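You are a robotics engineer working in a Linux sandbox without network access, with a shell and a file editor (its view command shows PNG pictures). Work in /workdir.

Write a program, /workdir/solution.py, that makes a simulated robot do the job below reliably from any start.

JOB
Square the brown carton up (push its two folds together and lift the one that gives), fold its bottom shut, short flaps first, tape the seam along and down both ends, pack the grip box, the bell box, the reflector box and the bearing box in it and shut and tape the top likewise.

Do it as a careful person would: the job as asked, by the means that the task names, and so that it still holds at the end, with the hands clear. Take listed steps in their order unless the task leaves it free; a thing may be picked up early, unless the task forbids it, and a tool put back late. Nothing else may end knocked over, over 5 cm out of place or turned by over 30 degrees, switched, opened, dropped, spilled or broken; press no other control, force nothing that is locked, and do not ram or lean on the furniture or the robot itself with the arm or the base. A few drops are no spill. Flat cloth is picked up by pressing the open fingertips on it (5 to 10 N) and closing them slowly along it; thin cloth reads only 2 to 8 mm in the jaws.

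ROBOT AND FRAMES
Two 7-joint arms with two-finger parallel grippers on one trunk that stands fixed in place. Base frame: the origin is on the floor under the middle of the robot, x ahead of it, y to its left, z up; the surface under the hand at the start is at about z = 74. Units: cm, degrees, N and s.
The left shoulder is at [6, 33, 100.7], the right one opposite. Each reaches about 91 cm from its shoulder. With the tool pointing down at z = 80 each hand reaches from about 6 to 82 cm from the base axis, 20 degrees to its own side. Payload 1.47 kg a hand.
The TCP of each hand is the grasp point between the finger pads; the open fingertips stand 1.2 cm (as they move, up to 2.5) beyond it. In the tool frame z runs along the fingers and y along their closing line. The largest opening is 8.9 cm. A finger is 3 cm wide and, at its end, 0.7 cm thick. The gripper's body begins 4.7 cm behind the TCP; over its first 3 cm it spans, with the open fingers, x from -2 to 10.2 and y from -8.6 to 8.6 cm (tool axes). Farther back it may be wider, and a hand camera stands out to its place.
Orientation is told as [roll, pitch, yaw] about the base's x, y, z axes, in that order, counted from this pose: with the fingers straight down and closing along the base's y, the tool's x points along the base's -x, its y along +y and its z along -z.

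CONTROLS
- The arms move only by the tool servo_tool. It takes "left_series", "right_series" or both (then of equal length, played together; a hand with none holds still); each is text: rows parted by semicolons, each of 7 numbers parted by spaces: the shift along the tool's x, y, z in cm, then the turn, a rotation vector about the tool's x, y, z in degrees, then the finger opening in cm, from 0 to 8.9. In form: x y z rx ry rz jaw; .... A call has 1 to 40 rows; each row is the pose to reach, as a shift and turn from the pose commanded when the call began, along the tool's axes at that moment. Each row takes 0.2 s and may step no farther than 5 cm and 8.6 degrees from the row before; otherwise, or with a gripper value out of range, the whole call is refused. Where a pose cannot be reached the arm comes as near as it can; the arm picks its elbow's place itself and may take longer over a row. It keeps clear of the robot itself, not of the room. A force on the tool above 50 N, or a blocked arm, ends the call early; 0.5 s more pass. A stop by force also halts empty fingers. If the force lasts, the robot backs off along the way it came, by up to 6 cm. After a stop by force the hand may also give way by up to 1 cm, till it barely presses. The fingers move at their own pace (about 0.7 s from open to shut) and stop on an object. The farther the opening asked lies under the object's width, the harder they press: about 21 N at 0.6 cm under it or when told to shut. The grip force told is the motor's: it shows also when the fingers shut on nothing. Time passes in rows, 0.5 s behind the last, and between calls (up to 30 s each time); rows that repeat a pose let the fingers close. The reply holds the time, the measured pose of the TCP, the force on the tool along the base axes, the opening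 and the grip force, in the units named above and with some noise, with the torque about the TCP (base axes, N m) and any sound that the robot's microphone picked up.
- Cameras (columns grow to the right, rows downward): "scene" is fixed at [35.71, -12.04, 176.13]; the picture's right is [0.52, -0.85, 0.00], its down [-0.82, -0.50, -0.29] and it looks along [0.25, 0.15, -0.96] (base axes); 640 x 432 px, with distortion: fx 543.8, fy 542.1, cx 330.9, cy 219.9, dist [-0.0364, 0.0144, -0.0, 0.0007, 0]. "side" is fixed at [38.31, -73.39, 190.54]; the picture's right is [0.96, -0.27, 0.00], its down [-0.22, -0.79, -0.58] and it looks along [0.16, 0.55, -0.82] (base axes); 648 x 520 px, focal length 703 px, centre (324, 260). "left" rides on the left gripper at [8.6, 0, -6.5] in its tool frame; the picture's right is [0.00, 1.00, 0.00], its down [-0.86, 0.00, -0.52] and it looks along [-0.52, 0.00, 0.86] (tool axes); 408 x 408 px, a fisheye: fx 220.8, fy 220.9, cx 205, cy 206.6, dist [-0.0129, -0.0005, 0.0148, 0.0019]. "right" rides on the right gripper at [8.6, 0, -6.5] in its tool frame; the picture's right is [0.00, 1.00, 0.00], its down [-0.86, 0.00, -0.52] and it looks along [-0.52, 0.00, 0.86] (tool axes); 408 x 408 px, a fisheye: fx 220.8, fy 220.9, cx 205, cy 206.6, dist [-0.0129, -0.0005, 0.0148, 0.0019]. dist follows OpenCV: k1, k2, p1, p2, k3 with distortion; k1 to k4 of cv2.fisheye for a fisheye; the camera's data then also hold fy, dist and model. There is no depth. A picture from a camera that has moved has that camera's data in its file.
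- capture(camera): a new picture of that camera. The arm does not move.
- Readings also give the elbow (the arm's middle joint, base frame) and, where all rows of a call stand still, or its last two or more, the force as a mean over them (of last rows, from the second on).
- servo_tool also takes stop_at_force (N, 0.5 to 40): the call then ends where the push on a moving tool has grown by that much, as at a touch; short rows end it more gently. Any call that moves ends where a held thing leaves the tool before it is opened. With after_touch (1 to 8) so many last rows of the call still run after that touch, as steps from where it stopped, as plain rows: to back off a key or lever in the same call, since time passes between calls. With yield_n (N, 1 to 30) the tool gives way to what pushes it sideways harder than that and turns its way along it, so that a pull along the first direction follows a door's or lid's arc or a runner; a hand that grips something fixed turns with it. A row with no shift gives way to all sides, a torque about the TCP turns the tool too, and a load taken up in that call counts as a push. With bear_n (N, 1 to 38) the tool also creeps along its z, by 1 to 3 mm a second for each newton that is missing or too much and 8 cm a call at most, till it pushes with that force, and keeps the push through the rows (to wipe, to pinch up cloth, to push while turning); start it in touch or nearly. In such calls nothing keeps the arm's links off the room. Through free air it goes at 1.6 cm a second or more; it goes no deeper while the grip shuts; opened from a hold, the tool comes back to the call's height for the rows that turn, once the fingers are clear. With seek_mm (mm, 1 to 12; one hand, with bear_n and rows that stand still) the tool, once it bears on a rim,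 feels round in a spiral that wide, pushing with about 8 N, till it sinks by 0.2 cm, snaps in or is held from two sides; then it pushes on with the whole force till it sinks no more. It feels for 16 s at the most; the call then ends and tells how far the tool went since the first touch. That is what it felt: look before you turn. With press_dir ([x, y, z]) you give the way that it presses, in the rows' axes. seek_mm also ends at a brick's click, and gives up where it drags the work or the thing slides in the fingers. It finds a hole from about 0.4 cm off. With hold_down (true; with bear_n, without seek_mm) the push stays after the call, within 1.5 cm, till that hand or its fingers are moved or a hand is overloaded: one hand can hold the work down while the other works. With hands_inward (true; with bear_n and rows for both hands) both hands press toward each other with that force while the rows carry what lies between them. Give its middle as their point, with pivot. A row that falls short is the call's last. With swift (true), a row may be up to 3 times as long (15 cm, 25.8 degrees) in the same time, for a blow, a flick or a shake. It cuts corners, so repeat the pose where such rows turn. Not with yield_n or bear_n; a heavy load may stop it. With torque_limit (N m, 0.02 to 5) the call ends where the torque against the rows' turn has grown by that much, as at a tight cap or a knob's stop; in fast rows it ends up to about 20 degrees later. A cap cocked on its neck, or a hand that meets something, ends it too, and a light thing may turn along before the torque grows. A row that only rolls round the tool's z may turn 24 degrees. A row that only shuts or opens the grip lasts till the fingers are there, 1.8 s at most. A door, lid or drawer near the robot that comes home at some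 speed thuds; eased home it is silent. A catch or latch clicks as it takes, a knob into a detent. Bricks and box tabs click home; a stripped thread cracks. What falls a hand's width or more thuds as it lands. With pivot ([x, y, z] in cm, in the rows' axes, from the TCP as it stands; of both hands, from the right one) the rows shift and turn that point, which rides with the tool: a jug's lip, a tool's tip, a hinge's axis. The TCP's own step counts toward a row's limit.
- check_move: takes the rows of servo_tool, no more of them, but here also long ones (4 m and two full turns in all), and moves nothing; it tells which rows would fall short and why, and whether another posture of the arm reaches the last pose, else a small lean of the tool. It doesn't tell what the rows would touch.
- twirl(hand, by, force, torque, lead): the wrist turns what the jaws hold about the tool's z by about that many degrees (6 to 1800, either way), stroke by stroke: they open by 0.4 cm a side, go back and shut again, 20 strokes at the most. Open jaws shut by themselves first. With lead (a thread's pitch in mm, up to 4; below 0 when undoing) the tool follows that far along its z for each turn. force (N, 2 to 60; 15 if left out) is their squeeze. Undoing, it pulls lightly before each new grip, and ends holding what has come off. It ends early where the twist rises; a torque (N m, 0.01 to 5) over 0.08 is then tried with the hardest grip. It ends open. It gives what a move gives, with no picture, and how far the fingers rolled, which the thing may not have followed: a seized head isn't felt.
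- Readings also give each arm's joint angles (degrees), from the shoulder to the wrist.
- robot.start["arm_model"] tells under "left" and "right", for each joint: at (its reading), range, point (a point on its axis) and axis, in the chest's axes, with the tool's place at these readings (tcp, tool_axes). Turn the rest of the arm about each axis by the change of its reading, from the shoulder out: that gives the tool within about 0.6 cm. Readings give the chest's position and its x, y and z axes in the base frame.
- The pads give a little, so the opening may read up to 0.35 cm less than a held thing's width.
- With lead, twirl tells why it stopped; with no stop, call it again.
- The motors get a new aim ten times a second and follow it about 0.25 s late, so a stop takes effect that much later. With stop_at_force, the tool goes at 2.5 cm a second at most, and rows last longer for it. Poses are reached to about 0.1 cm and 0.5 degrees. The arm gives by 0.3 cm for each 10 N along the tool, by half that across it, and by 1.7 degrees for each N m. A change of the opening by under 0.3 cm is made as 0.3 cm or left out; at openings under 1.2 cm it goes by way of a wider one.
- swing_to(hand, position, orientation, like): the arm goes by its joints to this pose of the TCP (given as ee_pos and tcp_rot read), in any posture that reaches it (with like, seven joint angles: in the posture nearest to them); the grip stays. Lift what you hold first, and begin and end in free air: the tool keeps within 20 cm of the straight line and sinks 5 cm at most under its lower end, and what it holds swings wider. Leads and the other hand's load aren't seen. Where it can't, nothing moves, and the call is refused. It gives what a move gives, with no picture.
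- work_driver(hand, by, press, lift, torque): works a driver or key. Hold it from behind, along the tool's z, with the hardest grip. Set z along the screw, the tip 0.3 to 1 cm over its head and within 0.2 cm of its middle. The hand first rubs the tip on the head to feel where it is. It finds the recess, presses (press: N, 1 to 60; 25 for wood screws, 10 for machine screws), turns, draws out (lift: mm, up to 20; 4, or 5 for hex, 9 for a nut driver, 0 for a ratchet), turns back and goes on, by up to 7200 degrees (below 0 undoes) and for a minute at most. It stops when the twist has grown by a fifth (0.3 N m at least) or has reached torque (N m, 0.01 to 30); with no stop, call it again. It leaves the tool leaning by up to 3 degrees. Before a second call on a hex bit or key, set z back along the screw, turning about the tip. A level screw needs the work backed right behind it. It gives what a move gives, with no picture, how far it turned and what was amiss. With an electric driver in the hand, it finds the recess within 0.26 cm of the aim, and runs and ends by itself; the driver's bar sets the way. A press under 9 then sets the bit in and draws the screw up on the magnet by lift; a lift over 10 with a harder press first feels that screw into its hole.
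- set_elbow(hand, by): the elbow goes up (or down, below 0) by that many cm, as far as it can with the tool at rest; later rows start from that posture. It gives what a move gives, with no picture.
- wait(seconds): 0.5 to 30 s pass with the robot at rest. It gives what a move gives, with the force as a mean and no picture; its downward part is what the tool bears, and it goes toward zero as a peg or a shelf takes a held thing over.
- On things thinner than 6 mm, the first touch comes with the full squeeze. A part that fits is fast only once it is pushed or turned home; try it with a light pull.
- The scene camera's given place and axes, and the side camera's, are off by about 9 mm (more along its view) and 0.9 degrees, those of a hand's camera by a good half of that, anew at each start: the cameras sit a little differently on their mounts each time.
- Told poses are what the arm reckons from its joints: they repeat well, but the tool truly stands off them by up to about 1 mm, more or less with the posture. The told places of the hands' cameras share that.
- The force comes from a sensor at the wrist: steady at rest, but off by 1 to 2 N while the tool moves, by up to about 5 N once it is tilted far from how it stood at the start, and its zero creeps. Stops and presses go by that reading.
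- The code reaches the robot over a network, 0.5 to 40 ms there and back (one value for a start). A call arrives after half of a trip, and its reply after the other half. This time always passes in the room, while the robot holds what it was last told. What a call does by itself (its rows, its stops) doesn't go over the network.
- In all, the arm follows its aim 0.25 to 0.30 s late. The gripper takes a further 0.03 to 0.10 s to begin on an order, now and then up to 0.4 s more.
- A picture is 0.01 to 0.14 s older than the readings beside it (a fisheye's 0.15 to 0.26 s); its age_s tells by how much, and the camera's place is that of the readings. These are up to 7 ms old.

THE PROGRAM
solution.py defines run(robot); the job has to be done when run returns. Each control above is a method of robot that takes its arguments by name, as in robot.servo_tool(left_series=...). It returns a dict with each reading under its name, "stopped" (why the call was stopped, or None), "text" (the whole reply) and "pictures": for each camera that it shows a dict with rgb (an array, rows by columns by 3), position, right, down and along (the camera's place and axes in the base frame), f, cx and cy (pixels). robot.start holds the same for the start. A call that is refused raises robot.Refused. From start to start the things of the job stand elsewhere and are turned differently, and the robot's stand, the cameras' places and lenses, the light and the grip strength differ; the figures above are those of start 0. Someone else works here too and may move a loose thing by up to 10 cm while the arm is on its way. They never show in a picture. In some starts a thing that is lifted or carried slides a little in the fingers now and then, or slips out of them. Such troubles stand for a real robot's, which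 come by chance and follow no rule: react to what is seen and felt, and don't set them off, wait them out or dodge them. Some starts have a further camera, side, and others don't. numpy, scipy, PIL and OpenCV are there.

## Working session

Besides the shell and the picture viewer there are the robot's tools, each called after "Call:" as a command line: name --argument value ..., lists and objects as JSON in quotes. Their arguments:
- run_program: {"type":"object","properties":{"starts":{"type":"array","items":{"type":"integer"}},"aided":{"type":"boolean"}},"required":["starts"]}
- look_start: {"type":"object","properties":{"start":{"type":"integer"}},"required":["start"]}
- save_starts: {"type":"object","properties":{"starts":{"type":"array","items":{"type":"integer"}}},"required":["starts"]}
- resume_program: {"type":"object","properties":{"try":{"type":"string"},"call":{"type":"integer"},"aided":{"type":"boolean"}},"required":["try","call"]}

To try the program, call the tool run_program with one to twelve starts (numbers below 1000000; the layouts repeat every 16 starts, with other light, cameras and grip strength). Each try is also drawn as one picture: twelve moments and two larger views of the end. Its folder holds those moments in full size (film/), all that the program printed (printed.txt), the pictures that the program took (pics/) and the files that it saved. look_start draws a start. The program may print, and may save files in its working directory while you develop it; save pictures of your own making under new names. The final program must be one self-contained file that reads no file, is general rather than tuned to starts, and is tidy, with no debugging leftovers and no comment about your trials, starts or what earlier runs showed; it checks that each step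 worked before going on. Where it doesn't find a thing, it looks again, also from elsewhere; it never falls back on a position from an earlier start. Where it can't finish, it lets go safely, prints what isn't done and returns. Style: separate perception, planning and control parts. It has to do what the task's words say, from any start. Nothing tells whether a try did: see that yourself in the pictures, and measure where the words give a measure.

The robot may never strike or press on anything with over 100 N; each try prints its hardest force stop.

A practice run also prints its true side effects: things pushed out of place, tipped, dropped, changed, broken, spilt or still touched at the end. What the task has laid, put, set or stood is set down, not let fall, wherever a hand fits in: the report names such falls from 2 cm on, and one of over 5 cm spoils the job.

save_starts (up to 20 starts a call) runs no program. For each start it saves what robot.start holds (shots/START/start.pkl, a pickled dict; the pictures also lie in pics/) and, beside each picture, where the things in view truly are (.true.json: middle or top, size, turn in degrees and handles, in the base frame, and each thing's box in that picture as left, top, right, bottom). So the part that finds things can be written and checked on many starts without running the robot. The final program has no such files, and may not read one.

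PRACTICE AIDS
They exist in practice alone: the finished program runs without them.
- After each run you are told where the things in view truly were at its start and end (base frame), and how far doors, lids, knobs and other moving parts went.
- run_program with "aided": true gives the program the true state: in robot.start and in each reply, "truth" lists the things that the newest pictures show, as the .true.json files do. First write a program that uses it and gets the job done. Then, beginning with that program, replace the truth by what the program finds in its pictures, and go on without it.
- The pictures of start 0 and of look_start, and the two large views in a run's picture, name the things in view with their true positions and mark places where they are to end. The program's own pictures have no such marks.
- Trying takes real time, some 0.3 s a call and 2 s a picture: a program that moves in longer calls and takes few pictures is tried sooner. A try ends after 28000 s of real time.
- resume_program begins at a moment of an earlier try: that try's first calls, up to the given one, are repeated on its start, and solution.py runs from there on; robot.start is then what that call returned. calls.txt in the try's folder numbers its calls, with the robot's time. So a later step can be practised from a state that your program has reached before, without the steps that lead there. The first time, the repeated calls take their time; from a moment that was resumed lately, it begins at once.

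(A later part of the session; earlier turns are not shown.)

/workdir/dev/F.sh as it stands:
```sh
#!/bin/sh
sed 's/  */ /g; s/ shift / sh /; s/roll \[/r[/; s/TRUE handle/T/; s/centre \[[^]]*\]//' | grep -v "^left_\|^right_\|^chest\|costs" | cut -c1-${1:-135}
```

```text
truly, parts that move: brown carton left bottom flap turns from 90 (shut) to 0 (open) degrees: 0 at the start, 0 to 154.4 on the way, 89.7 at the end; brown carton front bottom flap turns from 90 (shut) to 0 (open) degrees: 0 at the start, -0.3 to 90.4 on the way, 90 at the end; brown carton back bottom flap turns from 90 (shut) to 0 (open) degrees: 0 at the start, 0 to 90.4 on the way, 90 at the end; brown carton left wall turns from 90 (shut) to 0 (open) degrees: 2 at the start, 2 to 135 on the way, 88.6 at the end; brown carton right bottom flap turns from 90 (shut) to 0 (open) degrees: -0 at the start, -0 to 139.8 on the way, 89.7 at the end; brown carton back wall turns from 90 (shut) to 0 (open) degrees: 178 at the start, 45 to 178 on the way, 91.4 at the end; brown carton right wall turns from 90 (shut) to 0 (open) degrees: 2 at the start, 2 to 135 on the way, 88.6 at the end; brown carton left top flap turns from 90 (shut) to 0 (open) degrees: 0 at the start, 0 to 142.5 on the way, 90 at the end
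Trying to square the carton up: the fold does not give.
The carton is packed and taped.

start 55: the program ran to its end; ended at 1463 s after 694 calls; force stops 0; side effects: none; picture: runs/050_start55/film.png
truly, at the start (base frame, cm): brown carton middle [70.6, -22.4, 74.2], turned -124.0 degrees; grip box middle [72.8, 12.0, 75.9], turned -77.0 degrees; brown carton inside top [67.2, -20.0, 81.3], turned -124.0 degrees; bell box middle [60.2, 9.1, 76.4], turned -77.0 degrees; reflector box middle [62.3, 0.0, 75.7], turned -77.0 degrees; bearing box middle [74.5, 2.9, 75.9], turned -77.0 degrees; black spares tray middle [68.5, 6.4, 74.7], turned -77.0 degrees; brown carton back bottom flap middle [55.8, -29.2, 75.1], turned to 0.0 degrees (shut 90.0, open 0.0); brown carton right bottom flap middle [54.5, -32.0, 74.4], turned to -0.0 degrees (shut 90.0, open 0.0); brown carton left bottom flap middle [65.7, -15.4, 74.8], turned to 0.0 degrees (shut 90.0, open 0.0); brown carton front bottom flap middle [63.7, -17.7, 74.2], turned to 0.0 degrees (shut 90.0, open 0.0); brown carton back wall middle [62.8, -34.0, 75.1], turned to 178.0 degrees (shut 90.0, open 0.0)
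truly, at the end (base frame, cm): brown carton middle [60.0, -27.4, 79.0], turned -179.0 degrees; grip box middle [67.0, -20.8, 76.2], turned 178.0 degrees; bell box middle [59.5, -17.1, 76.3], turned -89.0 degrees; reflector box middle [52.4, -24.0, 76.0], turned 1.0 degrees; bearing box middle [59.6, -23.2, 75.8], turned -90.0 degrees; brown carton front top flap middle [60.0, -23.9, 83.8], turned to 90.3 degrees (shut 90.0, open 0.0); brown carton right top flap middle [53.1, -20.2, 83.4], turned to 90.0 degrees (shut 90.0, open 0.0); brown carton right wall middle [49.5, -20.4, 79.0], turned to 88.0 degrees (shut 90.0, open 0.0); brown carton back top flap middle [59.5, -16.7, 83.8], turned to 90.3 degrees (shut 90.0, open 0.0); brown carton left top flap middle [66.3, -20.3, 83.4], turned to 90.0 degrees (shut 90.0, open 0.0); brown carton front bottom flap middle [60.0, -23.9, 74.2], turned to 90.0 degrees (shut 90.0, open 0.0); brown carton back wall middle [59.4, -13.1, 79.0], turned to 92.0 degrees (shut 90.0, open 0.0); brown carton left wall middle [69.9, -20.1, 79.0], turned to 88.0 degrees (shut 90.0, open 0.0); brown carton back bottom flap middle [59.5, -16.7, 74.2], turned to 90.0 degrees (shut 90.0, open 0.0); brown carton left bottom flap middle [66.3, -20.3, 74.5], turned to 89.7 degrees (shut 90.0, open 0.0)
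truly, parts that move: brown carton back bottom flap turns from 90 (shut) to 0 (open) degrees: 0 at the start, 0 to 90.3 on the way, 90 at the end; brown carton right bottom flap turns from 90 (shut) to 0 (open) degrees: -0 at the start, -0 to 148.5 on the way, 89.7 at the end; brown carton left bottom flap turns from 90 (shut) to 0 (open) degrees: 0 at the start, 0 to 148.4 on the way, 89.7 at the end; brown carton front bottom flap turns from 90 (shut) to 0 (open) degrees: 0 at the start, 0 to 90.3 on the way, 90 at the end; brown carton back wall turns from 90 (shut) to 0 (open) degrees: 178 at the start, 45 to 178 on the way, 92 at the end; brown carton back top flap turns from 90 (shut) to 0 (open) degrees: 0 at the start, -98.8 to 90.3 on the way, 90.3 at the end; brown carton left wall turns from 90 (shut) to 0 (open) degrees: 2 at the start, 2 to 135 on the way, 88 at the end; brown carton left top flap turns from 90 (shut) to 0 (open) degrees: 0 at the start, 0 to 142.6 on the way, 90 at the end
Trying to square the carton up: the fold does not give.
The carton is packed and taped.

start 56: the program ran to its end; ended at 1382 s after 687 calls; force stops 0; side effects: none; picture: runs/050_start56/film.png
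truly, at the start (base frame, cm): grip box middle [67.0, 30.6, 75.9], turned -94.0 degrees; brown carton inside top [63.7, -4.3, 81.3], turned -117.0 degrees; bell box middle [54.1, 31.5, 76.4], turned -94.0 degrees; reflector box middle [53.5, 22.2, 75.7], turned -94.0 degrees; bearing box middle [65.9, 21.4, 75.9], turned -94.0 degrees; brown carton back bottom flap middle [53.5, -14.8, 75.1], turned to 0.0 degrees (shut 90.0, open 0.0); brown carton right bottom flap middle [52.5, -17.7, 74.4], turned to -0.0 degrees (shut 90.0, open 0.0); brown carton front bottom flap middle [60.0, -2.4, 74.2], turned to 0.0 degrees (shut 90.0, open 0.0); brown carton back wall middle [61.0, -18.7, 75.1], turned to 178.0 degrees (shut 90.0, open 0.0); brown carton right wall middle [59.6, -21.4, 74.4], turned to 2.0 degrees (shut 90.0, open 0.0); black spares tray middle [61.3, 26.5, 74.7], turned -94.0 degrees; brown carton left bottom flap middle [61.7, 0.1, 74.8], turned to 0.0 degrees (shut 90.0, open 0.0); brown carton left wall middle [68.8, -3.6, 74.8], turned to 2.0 degrees (shut 90.0, open 0.0); brown carton back top flap middle [68.4, -22.6, 75.1], turned to 0.0 degrees (shut 90.0, open 0.0); brown carton right top flap middle [66.7, -25.1, 74.4], turned to -0.0 degrees (shut 90.0, open 0.0); brown carton front top flap middle [74.9, -10.1, 74.2], turned to 0.0 degrees (shut 90.0, open 0.0)
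truly, at the end (base frame, cm): brown carton middle [60.9, -18.3, 79.0], turned -172.0 degrees; grip box middle [67.3, -10.6, 76.2], turned -171.0 degrees; brown carton inside top [59.9, -11.2, 74.8], turned -172.0 degrees; bell box middle [59.1, -7.7, 76.3], turned -171.0 degrees; reflector box middle [53.0, -15.4, 76.0], turned -171.0 degrees; bearing box middle [60.6, -14.3, 75.8], turned 98.0 degrees; brown carton right top flap middle [53.1, -12.0, 83.4], turned to 90.0 degrees (shut 90.0, open 0.0); brown carton front top flap middle [60.4, -14.7, 83.8], turned to 90.3 degrees (shut 90.0, open 0.0); brown carton right wall middle [49.6, -12.6, 79.0], turned to 88.2 degrees (shut 90.0, open 0.0); brown carton back top flap middle [59.0, -7.6, 83.8], turned to 90.3 degrees (shut 90.0, open 0.0); brown carton left top flap middle [66.3, -10.4, 83.4], turned to 90.0 degrees (shut 90.0, open 0.0); brown carton right bottom flap middle [53.1, -12.0, 74.5], turned to 89.7 degrees (shut 90.0, open 0.0); black spares tray middle [61.3, 26.5, 74.7], turned -94.0 degrees; brown carton back wall middle [58.5, -4.1, 79.0], turned to 91.8 degrees (shut 90.0, open 0.0); brown carton front bottom flap middle [60.4, -14.7, 74.2], turned to 90.0 degrees (shut 90.0, open 0.0); brown carton left wall middle [69.8, -9.7, 79.0], turned to 88.2 degrees (shut 90.0, open 0.0)
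truly, parts that move: brown carton back bottom flap turns from 90 (shut) to 0 (open) degrees: 0 at the start, 0 to 90.3 on the way, 90 at the end; brown carton right bottom flap turns from 90 (shut) to 0 (open) degrees: -0 at the start, -0 to 149.1 on the way, 89.7 at the end; brown carton front bottom flap turns from 90 (shut) to 0 (open) degrees: 0 at the start, 0 to 90.4 on the way, 90 at the end; brown carton back wall turns from 90 (shut) to 0 (open) degrees: 178 at the start, 45 to 178 on the way, 91.8 at the end; brown carton right wall turns from 90 (shut) to 0 (open) degrees: 2 at the start, 2 to 135 on the way, 88.2 at the end; brown carton left bottom flap turns from 90 (shut) to 0 (open) degrees: 0 at the start, 0 to 144.1 on the way, 89.7 at the end; brown carton left wall turns from 90 (shut) to 0 (open) degrees: 2 at the start, 2 to 135 on the way, 88.2 at the end; brown carton back top flap turns from 90 (shut) to 0 (open) degrees: 0 at the start, -99.4 to 90.3 on the way, 90.3 at the end
Trying to square the carton up: the fold does not give.
The carton is packed and taped.

start 57: the program ran to its end; ended at 945 s after 476 calls; force stops 0; side effects: none; picture: runs/050_start57/film.png
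truly, at the start (base frame, cm): brown carton middle [60.1, -15.5, 74.2], turned -82.0 degrees; grip box middle [62.9, 14.9, 75.9], turned -95.0 degrees; brown carton inside top [55.9, -16.1, 81.3], turned -82.0 degrees; bell box middle [49.9, 16.0, 76.4], turned -95.0 degrees; reflector box middle [49.1, 6.8, 75.7], turned -95.0 degrees; bearing box middle [61.6, 5.7, 75.9], turned -95.0 degrees; brown carton left bottom flap middle [51.8, -13.7, 74.8], turned to 0.0 degrees (shut 90.0, open 0.0); brown carton front bottom flap middle [51.8, -16.7, 74.2], turned to 0.0 degrees (shut 90.0, open 0.0); brown carton back bottom flap middle [53.8, -30.6, 75.1], turned to 0.0 degrees (shut 90.0, open 0.0); black spares tray middle [57.0, 10.9, 74.7], turned -95.0 degrees; brown carton left wall middle [59.7, -12.6, 74.8], turned to 2.0 degrees (shut 90.0, open 0.0); brown carton right bottom flap middle [54.6, -33.5, 74.4], turned to -0.0 degrees (shut 90.0, open 0.0); brown carton back wall middle [62.1, -29.4, 75.1], turned to 178.0 degrees (shut 90.0, open 0.0); brown carton right wall middle [62.5, -32.4, 74.4], turned to 2.0 degrees (shut 90.0, open 0.0); brown carton left top flap middle [67.6, -11.4, 74.8], turned to 0.0 degrees (shut 90.0, open 0.0); brown carton front top flap middle [68.4, -14.4, 74.2], turned to 0.0 degrees (shut 90.0, open 0.0)
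truly, at the end (base frame, cm): brown carton middle [56.2, -24.5, 79.0], turned -164.0 degrees; grip box middle [61.4, -15.9, 76.2], turned -163.0 degrees; brown carton inside top [54.3, -17.6, 74.8], turned -164.0 degrees; bell box middle [49.9, 16.0, 76.4], turned -95.0 degrees; reflector box middle [49.1, 6.8, 75.7], turned -95.0 degrees; bearing box middle [61.6, 5.7, 75.9], turned -95.0 degrees; brown carton right top flap middle [44.3, -20.5, 87.0], turned to 0.4 degrees (shut 90.0, open 0.0); brown carton front top flap middle [57.1, -27.5, 85.6], turned to -59.3 degrees (shut 90.0, open 0.0); brown carton left top flap middle [63.8, -14.9, 87.0], turned to 0.0 degrees (shut 90.0, open 0.0); brown carton back top flap middle [51.0, -7.9, 85.6], turned to -59.4 degrees (shut 90.0, open 0.0); brown carton right wall middle [44.3, -20.5, 79.0], turned to 88.2 degrees (shut 90.0, open 0.0); brown carton back wall middle [51.9, -10.9, 79.0], turned to 91.8 degrees (shut 90.0, open 0.0); brown carton right bottom flap middle [47.7, -19.4, 74.6], turned to 89.9 degrees (shut 90.0, open 0.0); brown carton left wall middle [63.8, -14.9, 79.0], turned to 88.2 degrees (shut 90.0, open 0.0); brown carton front bottom flap middle [55.3, -21.1, 74.2], turned to 90.2 degrees (shut 90.0, open 0.0); brown carton back bottom flap middle [52.8, -14.3, 74.2], turned to 90.0 degrees (shut 90.0, open 0.0)
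truly, parts that move: brown carton left bottom flap turns from 90 (shut) to 0 (open) degrees: 0 at the start, 0 to 148.1 on the way, 89.9 at the end; brown carton front bottom flap turns from 90 (shut) to 0 (open) degrees: 0 at the start, -0.3 to 90.3 on the way, 90.2 at the end; brown carton back bottom flap turns from 90 (shut) to 0 (open) degrees: 0 at the start, 0 to 90.3 on the way, 90 at the end; brown carton left wall turns from 90 (shut) to 0 (open) degrees: 2 at the start, 2 to 135 on the way, 88.2 at the end; brown carton right bottom flap turns from 90 (shut) to 0 (open) degrees: -0 at the start, -0 to 148.6 on the way, 89.9 at the end; brown carton back wall turns from 90 (shut) to 0 (open) degrees: 178 at the start, 45 to 178 on the way, 91.8 at the end; brown carton right wall turns from 90 (shut) to 0 (open) degrees: 2 at the start, 2 to 135 on the way, 88.2 at the end; brown carton left top flap turns from 90 (shut) to 0 (open) degrees: 0 at the start, 0 to 0 on the way, 0 at the end
Trying to pack the grip box: the grip box is not found.
Trying to pack the grip box: the grip box is not found.
Trying to pack the grip box: the grip box is not found.
Trying to pack the grip box: the grip box is not found.
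Trying to pack the grip box: the grip box is not found.
Trying to pack the grip box: the grip box is not found.
Stopped: could not pack the grip box. Not done: pack the grip box, pack the bell box, pack the reflector box, pack the bearing box, fold the short top flaps, fo

start 58: the program ran to its end; ended at 1333 s after 662 calls; force stops 0; side effects: none; picture: runs/050_start58/film.png
truly, at the start (base frame, cm): brown carton middle [58.9, -14.4, 74.2], turned -64.0 degrees; grip box middle [58.7, 8.0, 75.9], turned 95.0 degrees; brown carton inside top [55.1, -16.3, 81.3], turned -64.0 degrees; bell box middle [71.7, 9.1, 76.4], turned 95.0 degrees; reflector box middle [70.9, 18.4, 75.7], turned 95.0 degrees; bearing box middle [58.4, 17.3, 75.9], turned 95.0 degrees; brown carton left bottom flap middle [50.4, -15.3, 74.8], turned to 0.0 degrees (shut 90.0, open 0.0); brown carton front bottom flap middle [51.4, -18.2, 74.2], turned to 0.0 degrees (shut 90.0, open 0.0); brown carton left wall middle [57.5, -11.7, 74.8], turned to 2.0 degrees (shut 90.0, open 0.0); brown carton back bottom flap middle [57.6, -30.7, 75.1], turned to 0.0 degrees (shut 90.0, open 0.0); brown carton back wall middle [65.1, -27.0, 75.1], turned to 178.0 degrees (shut 90.0, open 0.0); brown carton left top flap middle [64.7, -8.2, 74.8], turned to 0.0 degrees (shut 90.0, open 0.0); brown carton front top flap middle [66.4, -10.7, 74.2], turned to 0.0 degrees (shut 90.0, open 0.0); brown carton back top flap middle [72.6, -23.3, 75.1], turned to 0.0 degrees (shut 90.0, open 0.0)
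truly, at the end (base frame, cm): brown carton middle [55.9, -24.7, 79.0], turned -167.0 degrees; grip box middle [61.2, -16.5, 76.2], turned 12.0 degrees; brown carton inside top [54.2, -17.7, 74.8], turned -167.0 degrees; bell box middle [52.8, -14.7, 76.3], turned -76.0 degrees; reflector box middle [47.5, -23.0, 76.0], turned 14.0 degrees; bearing box middle [54.4, -21.1, 75.8], turned -77.0 degrees; brown carton front top flap middle [55.1, -21.3, 83.8], turned to 90.3 degrees (shut 90.0, open 0.0); brown carton right top flap middle [47.5, -19.2, 83.4], turned to 90.0 degrees (shut 90.0, open 0.0); brown carton right wall middle [44.1, -20.1, 79.0], turned to 88.0 degrees (shut 90.0, open 0.0); brown carton back top flap middle [53.0, -14.3, 83.8], turned to 90.3 degrees (shut 90.0, open 0.0); brown carton left top flap middle [60.5, -16.4, 83.4], turned to 90.0 degrees (shut 90.0, open 0.0); brown carton front bottom flap middle [55.1, -21.3, 74.2], turned to 90.0 degrees (shut 90.0, open 0.0); red tape gun middle [62.1, -56.7, 76.9], turned -7.0 degrees; brown carton back wall middle [52.1, -10.9, 79.0], turned to 92.0 degrees (shut 90.0, open 0.0); brown carton left wall middle [63.9, -15.5, 79.0], turned to 88.0 degrees (shut 90.0, open 0.0); brown carton back bottom flap middle [53.0, -14.3, 74.2], turned to 90.0 degrees (shut 90.0, open 0.0)
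truly, parts that move: brown carton left bottom flap turns from 90 (shut) to 0 (open) degrees: 0 at the start, 0 to 146.3 on the way, 89.7 at the end; brown carton front bottom flap turns from 90 (shut) to 0 (open) degrees: 0 at the start, -0.3 to 90.3 on the way, 90 at the end; brown carton left wall turns from 90 (shut) to 0 (open) degrees: 2 at the start, 2 to 135 on the way, 88 at the end; brown carton back bottom flap turns from 90 (shut) to 0 (open) degrees: 0 at the start, 0 to 90.4 on the way, 90 at the end; brown carton back wall turns from 90 (shut) to 0 (open) degrees: 178 at the start, 45 to 178 on the way, 92 at the end; brown carton left top flap turns from 90 (shut) to 0 (open) degrees: 0 at the start, 0 to 142.7 on the way, 90 at the end; brown carton front top flap turns from 90 (shut) to 0 (open) degrees: 0 at the start, -100.1 to 90.3 on the way, 90.3 at the end; brown carton back top flap turns from 90 (shut) to 0 (open) degrees: 0 at the start, -99.6 to 90.4 on the way, 90.3 at the end
The carton is packed and taped.

start 60: the program ran to its end; ended at 1291 s after 650 calls; force stops 0; side effects: none; picture: runs/050_start60/film.png
truly, at the start (base frame, cm): brown carton middle [58.2, -14.6, 74.2], turned -97.0 degrees; grip box middle [63.1, 6.9, 75.9], turned 90.0 degrees; brown carton inside top [54.0, -14.1, 81.3], turned -97.0 degrees; bell box middle [76.1, 6.9, 76.4], turned 90.0 degrees; reflector box middle [76.0, 16.2, 75.7], turned 90.0 degrees; bearing box middle [63.5, 16.2, 75.9], turned 90.0 degrees; brown carton left bottom flap middle [50.6, -10.6, 74.8], turned to 0.0 degrees (shut 90.0, open 0.0); brown carton front bottom flap middle [49.8, -13.6, 74.2], turned to 0.0 degrees (shut 90.0, open 0.0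); brown carton back bottom flap middle [48.2, -27.5, 75.1], turned to 0.0 degrees (shut 90.0, open 0.0); brown carton left wall middle [58.5, -11.6, 74.8], turned to 2.0 degrees (shut 90.0, open 0.0); brown carton back wall middle [56.5, -28.5, 75.1], turned to 178.0 degrees (shut 90.0, open 0.0); brown carton left top flap middle [66.5, -12.5, 74.8], turned to 0.0 degrees (shut 90.0, open 0.0); brown carton front top flap middle [66.5, -15.6, 74.2], turned to 0.0 degrees (shut 90.0, open 0.0); brown carton back top flap middle [64.8, -29.5, 75.1], turned to 0.0 degrees (shut 90.0, open 0.0); black spares tray middle [68.5, 11.4, 74.7], turned 90.0 degrees
truly, at the end (base frame, cm): brown carton middle [59.3, -23.1, 79.0], turned -174.0 degrees; grip box middle [65.7, -15.5, 76.2], turned 4.0 degrees; brown carton inside top [58.5, -16.0, 74.8], turned -174.0 degrees; bell box middle [57.6, -12.7, 76.5], turned 95.0 degrees; reflector box middle [51.3, -20.1, 76.0], turned 8.0 degrees; bearing box middle [58.3, -19.0, 75.8], turned -84.0 degrees; brown carton front top flap middle [58.9, -19.6, 83.8], turned to 90.3 degrees (shut 90.0, open 0.0); brown carton right top flap middle [51.8, -16.6, 83.4], turned to 90.0 degrees (shut 90.0, open 0.0); brown carton right wall middle [48.3, -17.0, 79.0], turned to 89.1 degrees (shut 90.0, open 0.0); brown carton back top flap middle [58.0, -12.4, 83.8], turned to 90.3 degrees (shut 90.0, open 0.0); brown carton left top flap middle [65.0, -15.3, 83.4], turned to 90.0 degrees (shut 90.0, open 0.0); red tape gun middle [66.5, -50.1, 76.9], turned -13.0 degrees; brown carton front bottom flap middle [58.9, -19.6, 74.2], turned to 90.0 degrees (shut 90.0, open 0.0); brown carton back wall middle [57.6, -8.8, 79.0], turned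 to 90.9 degrees (shut 90.0, open 0.0); brown carton left wall middle [68.6, -14.9, 79.0], turned to 89.1 degrees (shut 90.0, open 0.0); brown carton back bottom flap middle [58.0, -12.4, 74.2], turned to 90.0 degrees (shut 90.0, open 0.0)
truly, parts that move: brown carton left bottom flap turns from 90 (shut) to 0 (open) degrees: 0 at the start, 0 to 156.3 on the way, 89.7 at the end; brown carton front bottom flap turns from 90 (shut) to 0 (open) degrees: 0 at the start, -0.4 to 90.4 on the way, 90 at the end; brown carton back bottom flap turns from 90 (shut) to 0 (open) degrees: 0 at the start, 0 to 90.4 on the way, 90 at the end; brown carton left wall turns from 90 (shut) to 0 (open) degrees: 2 at the start, 2 to 135 on the way, 89.1 at the end; brown carton back wall turns from 90 (shut) to 0 (open) degrees: 178 at the start, 45 to 178 on the way, 90.9 at the end; brown carton left top flap turns from 90 (shut) to 0 (open) degrees: 0 at the start, 0 to 142.6 on the way, 90 at the end; brown carton front top flap turns from 90 (shut) to 0 (open) degrees: 0 at the start, -99 to 90.3 on the way, 90.3 at the end; brown carton back top flap turns from 90 (shut) to 0 (open) degrees: 0 at the start, -99.7 to 90.4 on the way, 90.3 at the end
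The carton is packed and taped.

start 62: the program ran to its end; ended at 1306 s after 655 calls; force stops 0; side effects: none; picture: runs/050_start62/film.png
truly, at the start (base frame, cm): brown carton middle [58.5, -13.0, 74.2], turned -90.0 degrees; grip box middle [65.0, 16.5, 75.9], turned -90.0 degrees; brown carton inside top [54.2, -13.0, 81.3], turned -90.0 degrees; bell box middle [52.0, 16.5, 76.4], turned -90.0 degrees; reflector box middle [52.0, 7.2, 75.7], turned -90.0 degrees; bearing box middle [64.5, 7.2, 75.9], turned -90.0 degrees; brown carton back bottom flap middle [50.1, -27.0, 75.1], turned to 0.0 degrees (shut 90.0, open 0.0); black spares tray middle [59.5, 12.0, 74.7], turned -90.0 degrees; brown carton back wall middle [58.5, -27.0, 75.1], turned to 178.0 degrees (shut 90.0, open 0.0); brown carton front bottom flap middle [50.1, -13.0, 74.2], turned to 0.0 degrees (shut 90.0, open 0.0); brown carton left bottom flap middle [50.5, -10.0, 74.8], turned to 0.0 degrees (shut 90.0, open 0.0); brown carton left wall middle [58.5, -10.0, 74.8], turned to 2.0 degrees (shut 90.0, open 0.0); brown carton back top flap middle [66.8, -27.0, 75.1], turned to 0.0 degrees (shut 90.0, open 0.0); brown carton front top flap middle [66.8, -13.0, 74.2], turned to 0.0 degrees (shut 90.0, open 0.0); brown carton left top flap middle [66.4, -10.0, 74.8], turned to 0.0 degrees (shut 90.0, open 0.0); red tape gun middle [60.5, -52.9, 76.9], turned 0.0 degrees
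truly, at the end (base frame, cm): brown carton middle [57.1, -21.9, 79.0], turned -163.0 degrees; grip box middle [62.1, -13.2, 76.2], turned -163.0 degrees; brown carton inside top [55.0, -15.0, 74.8], turned -163.0 degrees; bell box middle [53.8, -11.9, 76.3], turned -73.0 degrees; reflector box middle [48.9, -20.0, 76.0], turned -162.0 degrees; bearing box middle [55.8, -17.9, 75.8], turned -73.0 degrees; brown carton right top flap middle [48.5, -16.9, 83.4], turned to 90.0 degrees (shut 90.0, open 0.0); brown carton front top flap middle [56.1, -18.5, 83.8], turned to 90.3 degrees (shut 90.0, open 0.0); brown carton right wall middle [45.1, -18.0, 79.0], turned to 88.1 degrees (shut 90.0, open 0.0); red tape gun middle [60.6, -52.5, 76.9], turned 0.0 degrees; brown carton back top flap middle [53.6, -11.7, 83.8], turned to 90.3 degrees (shut 90.0, open 0.0); brown carton left top flap middle [61.2, -13.3, 83.4], turned to 90.0 degrees (shut 90.0, open 0.0); brown carton front bottom flap middle [56.1, -18.5, 74.2], turned to 90.0 degrees (shut 90.0, open 0.0); black spares tray middle [59.5, 12.0, 74.7], turned -90.0 degrees; brown carton back wall middle [52.6, -8.2, 79.0], turned to 91.9 degrees (shut 90.0, open 0.0); brown carton left wall middle [64.6, -12.1, 79.0], turned to 88.1 degrees (shut 90.0, open 0.0)
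truly, parts that move: brown carton back bottom flap turns from 90 (shut) to 0 (open) degrees: 0 at the start, 0 to 90.4 on the way, 90 at the end; brown carton back wall turns from 90 (shut) to 0 (open) degrees: 178 at the start, 45 to 178 on the way, 91.9 at the end; brown carton front bottom flap turns from 90 (shut) to 0 (open) degrees: 0 at the start, -0.2 to 90.4 on the way, 90 at the end; brown carton left bottom flap turns from 90 (shut) to 0 (open) degrees: 0 at the start, 0 to 149.8 on the way, 89.7 at the end; brown carton left wall turns from 90 (shut) to 0 (open) degrees: 2 at the start, 2 to 135 on the way, 88.1 at the end; brown carton back top flap turns from 90 (shut) to 0 (open) degrees: 0 at the start, -100 to 90.3 on the way, 90.3 at the end; brown carton front top flap turns from 90 (shut) to 0 (open) degrees: 0 at the start, -99.7 to 90.3 on the way, 90.3 at the end; brown carton left top flap turns from 90 (shut) to 0 (open) degrees: 0 at the start, 0 to 142.7 on the way, 90 at the end
Trying to pack the bearing box: it has been moved.
The carton is packed and taped.
```

```bash
cd /workdir; for s in 49 57; do echo "--- $s"; sh dev/F.sh 200 < runs/050_start$s/log.txt | sed -n '/=== 9/,$p' | head -60; done
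```

```text
--- 49
=== 9 pack the grip box: call 324 clock 714.4 cpu 45
 find grip box [54.9 6.1 1.3 10.4 4.8 3. ] 0.84 72 TRUE [54.9, 6.0, 75.9] 91.0 tilt 0
 confirm [-0.1 0.1 0.1] 0.83 71
 width 4.74
 width 4.74
 width 4.74
 confirm [0. 0.2 0.1] 0.94 61
 stop: stopped in row 8 (left hand): the force on the tool changed by as much as was asked; the commanded pose now lies on the row's line, as far along as the tool got
 set [ 0.02 -0.04 0.08]
 width 4.74
 carton
 [ 54.5 -18.3 193.6 87.7 -59.7 -59.1] 0.91 209
 TRUE [54.7, -18.2, 74.8] -166.0 bbf=90 btf=-59 bw=92 fbf=90 ftf=-59 lbf=90 ltf=0 lw=88 rbf=90 rtf=0 rw=88
 inside grip box [-1.2 0.2 0.2] [10.4 4.8 3. ] 0.36 24 TRUE [-0.85 0.31 1.3 ] tilt 5
 find grip box [54.9 6.1 1.3 10.4 4.8 3. ] 0.0 0 TRUE [55.6, -18.3, 76.1] 14.0 tilt 5
 find grip box [54.9 6.1 1.3 10.4 4.8 3. ] 0.0 0 TRUE [55.6, -18.3, 76.1] 14.0 tilt 5
 find grip box [54.9 6.1 1.3 10.4 4.8 3. ] 0.0 0 TRUE [55.6, -18.3, 76.1] 14.0 tilt 5
 find grip box [ 56. -18.2 -81.6 10.4 4.8 3. ] 0.3 46 TRUE [55.6, -18.3, 76.1] 14.0 tilt 5
Trying to pack the grip box: the grip box is not found.
 in <lambda>:1881 > pack:2210 > bring:2214 > find_box:1973 > locate:1960 > find:1695 call 369
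 find grip box [54.9 6.1 1.3 10.4 4.8 3. ] 0.0 0 TRUE [55.6, -18.3, 76.1] 14.0 tilt 5
 find grip box [54.9 6.1 1.3 10.4 4.8 3. ] 0.0 0 TRUE [55.6, -18.3, 76.1] 14.0 tilt 5
 find grip box [54.9 6.1 1.3 10.4 4.8 3. ] 0.0 0 TRUE [55.6, -18.3, 76.1] 14.0 tilt 5
 find grip box [ 55.6 -18.3 -76.6 10.4 4.8 3. ] 0.3 44 TRUE [55.6, -18.3, 76.1] 14.0 tilt 5
Trying to pack the grip box: the grip box is not found.
 in <lambda>:1881 > pack:2210 > bring:2214 > find_box:1973 > locate:1960 > find:1695 call 386
 find grip box [54.9 6.1 1.3 10.4 4.8 3. ] 0.0 0 TRUE [55.6, -18.3, 76.1] 14.0 tilt 5
 find grip box [54.9 6.1 1.3 10.4 4.8 3. ] 0.0 0 TRUE [55.6, -18.3, 76.1] 14.0 tilt 5
 find grip box [54.9 6.1 1.3 10.4 4.8 3. ] 0.0 0 TRUE [55.6, -18.3, 76.1] 14.0 tilt 5
 find grip box [ 55.5 -18.4 -75.7 10.4 4.8 3. ] 0.31 46 TRUE [55.6, -18.3, 76.1] 14.0 tilt 5
Trying to pack the grip box: the grip box is not found.
 in <lambda>:1881 > pack:2210 > bring:2214 > find_box:1973 > locate:1960 > find:1695 call 403
 find grip box [54.9 6.1 1.3 10.4 4.8 3. ] 0.0 0 TRUE [55.6, -18.3, 76.1] 14.0 tilt 5
 find grip box [54.9 6.1 1.3 10.4 4.8 3. ] 0.0 0 TRUE [55.6, -18.3, 76.1] 14.0 tilt 5
 find grip box [54.9 6.1 1.3 10.4 4.8 3. ] 0.0 0 TRUE [55.6, -18.3, 76.1] 14.0 tilt 5
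 find grip box [ 55.9 -18.3 98.7 10.4 4.8 3. ] 0.3 45 TRUE [55.6, -18.3, 76.1] 14.0 tilt 5
Trying to pack the grip box: the grip box is not found.
 in <lambda>:1881 > pack:2210 > bring:2214 > find_box:1973 > locate:1960 > find:1695 call 420
 find grip box [54.9 6.1 1.3 10.4 4.8 3. ] 0.0 0 TRUE [55.6, -18.3, 76.1] 14.0 tilt 5
 find grip box [54.9 6.1 1.3 10.4 4.8 3. ] 0.0 0 TRUE [55.6, -18.3, 76.1] 14.0 tilt 5
 find grip box [54.9 6.1 1.3 10.4 4.8 3. ] 0.0 0 TRUE [55.6, -18.3, 76.1] 14.0 tilt 5
 find grip box [ 55.7 -18.4 -77.9 10.4 4.8 3. ] 0.3 45 TRUE [55.6, -18.3, 76.1] 14.0 tilt 5
Trying to pack the grip box: the grip box is not found.
 in <lambda>:1881 > pack:2210 > bring:2214 > find_box:1973 > locate:1960 > find:1695 call 437
 find grip box [54.9 6.1 1.3 10.4 4.8 3. ] 0.0 0 TRUE [55.6, -18.3, 76.1] 14.0 tilt 5
 find grip box [54.9 6.1 1.3 10.4 4.8 3. ] 0.0 0 TRUE [55.6, -18.3, 76.1] 14.0 tilt 5
 find grip box [54.9 6.1 1.3 10.4 4.8 3. ] 0.0 0 TRUE [55.6, -18.3, 76.1] 14.0 tilt 5
 find grip box [ 55.8 -18.3 -78.4 10.4 4.8 3. ] 0.3 45 TRUE [55.6, -18.3, 76.1] 14.0 tilt 5
Trying to pack the grip box: the grip box is not found.
 in <lambda>:1881 > pack:2210 > bring:2214 > find_box:1973 > locate:1960 > find:1695 call 454
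 find grip box [54.9 6.1 1.3 10.4 4.8 3. ] 0.0 0 TRUE [55.6, -18.3, 76.1] 14.0 tilt 5
 find grip box [54.9 6.1 1.3 10.4 4.8 3. ] 0.0 0 TRUE [55.6, -18.3, 76.1] 14.0 tilt 5
 find grip box [54.9 6.1 1.3 10.4 4.8 3. ] 0.0 0 TRUE [55.6, -18.3, 76.1] 14.0 tilt 5
 find grip box [ 55.6 -18.3 -77.1 10.4 4.8 3. ] 0.3 45 TRUE [55.6, -18.3, 76.1] 14.0 tilt 5
Trying to pack the grip box: the grip box is not found.
 in <lambda>:1881 > pack:2210 > bring:2214 > find_box:1973 > locate:1960 > find:1695 call 471
Stopped: could not pack the grip box. Not done: pack the grip box, pack the bell box, pack the reflector box, pack the bearing box, fold the short top flaps, fold the long top flaps, tape the top.
--- 57
=== 9 pack the grip box: call 326 clock 709.0 cpu 45
 find grip box [62.9 15.2 -4.8 10.4 4.8 3. ] 0.96 72 TRUE [62.9, 14.9, 75.9] -95.0 tilt 0
 confirm [-0.1 0. -0.2] 1.0 63
 width 4.73
 width 4.73
 width 4.73
 confirm [-0. 0.2 0.2] 0.97 56
 stop: stopped in row 8 (left hand): the force on the tool changed by as much as was asked; the commanded pose now lies on the row's line, as far along as the tool got
 set [ 0.01 -0.03 0.08]
 width 4.73
 carton
 [ 53.8 -17.7 196.1 88.4 -60.8 -60.7] 0.87 200
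 TRUE [53.9, -17.8, 74.8] -164.0 bbf=90 btf=-59 bw=92 fbf=90 ftf=-59 lbf=90 ltf=0 lw=88 rbf=90 rtf=0 rw=88
 inside grip box [-1.1 0. 0.1] [10.4 4.8 3. ] 0.99 66 TRUE [-1.02 0.08 1.3 ] tilt 5
 confirm [-0.1 0.2 -0. ] 0.87 71
 carton
 [ 54.1 -17.6 196. 88.2 -60.5 -60.7] 0.87 201
 TRUE [54.3, -17.6, 74.8] -164.0 bbf=90 btf=-59 bw=92 fbf=90 ftf=-59 lbf=90 ltf=0 lw=88 rbf=90 rtf=0 rw=88
 inside grip box [0. 0. 0.] [10.4 4.8 3. ] 0.0 0 TRUE [-7.29 0.32 1.4 ] tilt 0
 find grip box [62.9 15.2 -4.8 10.4 4.8 3. ] 0.0 0 TRUE [61.4, -15.9, 76.2] -163.0 tilt 0
 find grip box [62.9 15.2 -4.8 10.4 4.8 3. ] 0.0 0 TRUE [61.4, -15.9, 76.2] -163.0 tilt 0
 find grip box [62.9 15.2 -4.8 10.4 4.8 3. ] 0.0 0 TRUE [61.4, -15.9, 76.2] -163.0 tilt 0
 find grip box [62.9 15.2 -4.8 10.4 4.8 3. ] 0.0 0 TRUE [61.4, -15.9, 76.2] -163.0 tilt 0
Trying to pack the grip box: the grip box is not found.
 in <lambda>:1881 > pack:2210 > bring:2214 > find_box:1973 > locate:1960 > find:1695 call 389
 find grip box [62.9 15.2 -4.8 10.4 4.8 3. ] 0.0 0 TRUE [61.4, -15.9, 76.2] -163.0 tilt 0
 find grip box [62.9 15.2 -4.8 10.4 4.8 3. ] 0.0 0 TRUE [61.4, -15.9, 76.2] -163.0 tilt 0
 find grip box [62.9 15.2 -4.8 10.4 4.8 3. ] 0.0 0 TRUE [61.4, -15.9, 76.2] -163.0 tilt 0
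 find grip box [62.9 15.2 -4.8 10.4 4.8 3. ] 0.0 0 TRUE [61.4, -15.9, 76.2] -163.0 tilt 0
Trying to pack the grip box: the grip box is not found.
 in <lambda>:1881 > pack:2210 > bring:2214 > find_box:1973 > locate:1960 > find:1695 call 406
 find grip box [62.9 15.2 -4.8 10.4 4.8 3. ] 0.0 0 TRUE [61.4, -15.9, 76.2] -163.0 tilt 0
 find grip box [62.9 15.2 -4.8 10.4 4.8 3. ] 0.0 0 TRUE [61.4, -15.9, 76.2] -163.0 tilt 0
 find grip box [62.9 15.2 -4.8 10.4 4.8 3. ] 0.0 0 TRUE [61.4, -15.9, 76.2] -163.0 tilt 0
 find grip box [62.9 15.2 -4.8 10.4 4.8 3. ] 0.0 0 TRUE [61.4, -15.9, 76.2] -163.0 tilt 0
Trying to pack the grip box: the grip box is not found.
 in <lambda>:1881 > pack:2210 > bring:2214 > find_box:1973 > locate:1960 > find:1695 call 423
 find grip box [62.9 15.2 -4.8 10.4 4.8 3. ] 0.0 0 TRUE [61.4, -15.9, 76.2] -163.0 tilt 0
 find grip box [62.9 15.2 -4.8 10.4 4.8 3. ] 0.0 0 TRUE [61.4, -15.9, 76.2] -163.0 tilt 0
 find grip box [62.9 15.2 -4.8 10.4 4.8 3. ] 0.0 0 TRUE [61.4, -15.9, 76.2] -163.0 tilt 0
 find grip box [62.9 15.2 -4.8 10.4 4.8 3. ] 0.0 0 TRUE [61.4, -15.9, 76.2] -163.0 tilt 0
Trying to pack the grip box: the grip box is not found.
 in <lambda>:1881 > pack:2210 > bring:2214 > find_box:1973 > locate:1960 > find:1695 call 440
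 find grip box [62.9 15.2 -4.8 10.4 4.8 3. ] 0.0 0 TRUE [61.4, -15.9, 76.2] -163.0 tilt 0
 find grip box [62.9 15.2 -4.8 10.4 4.8 3. ] 0.0 0 TRUE [61.4, -15.9, 76.2] -163.0 tilt 0
 find grip box [62.9 15.2 -4.8 10.4 4.8 3. ] 0.0 0 TRUE [61.4, -15.9, 76.2] -163.0 tilt 0
 find grip box [62.9 15.2 -4.8 10.4 4.8 3. ] 0.0 0 TRUE [61.4, -15.9, 76.2] -163.0 tilt 0
Trying to pack the grip box: the grip box is not found.
 in <lambda>:1881 > pack:2210 > bring:2214 > find_box:1973 > locate:1960 > find:1695 call 457
 find grip box [62.9 15.2 -4.8 10.4 4.8 3. ] 0.0 0 TRUE [61.4, -15.9, 76.2] -163.0 tilt 0
 find grip box [62.9 15.2 -4.8 10.4 4.8 3. ] 0.0 0 TRUE [61.4, -15.9, 76.2] -163.0 tilt 0
 find grip box [62.9 15.2 -4.8 10.4 4.8 3. ] 0.0 0 TRUE [61.4, -15.9, 76.2] -163.0 tilt 0
 find grip box [62.9 15.2 -4.8 10.4 4.8 3. ] 0.0 0 TRUE [61.4, -15.9, 76.2] -163.0 tilt 0
Trying to pack the grip box: the grip box is not found.
 in <lambda>:1881 > pack:2210 > bring:2214 > find_box:1973 > locate:1960 > find:1695 call 474
Stopped: could not pack the grip box. Not done: pack the grip box, pack the bell box, pack the reflector box, pack the bearing box, fold the short top flaps, fold the long top flaps, tape the top.
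```

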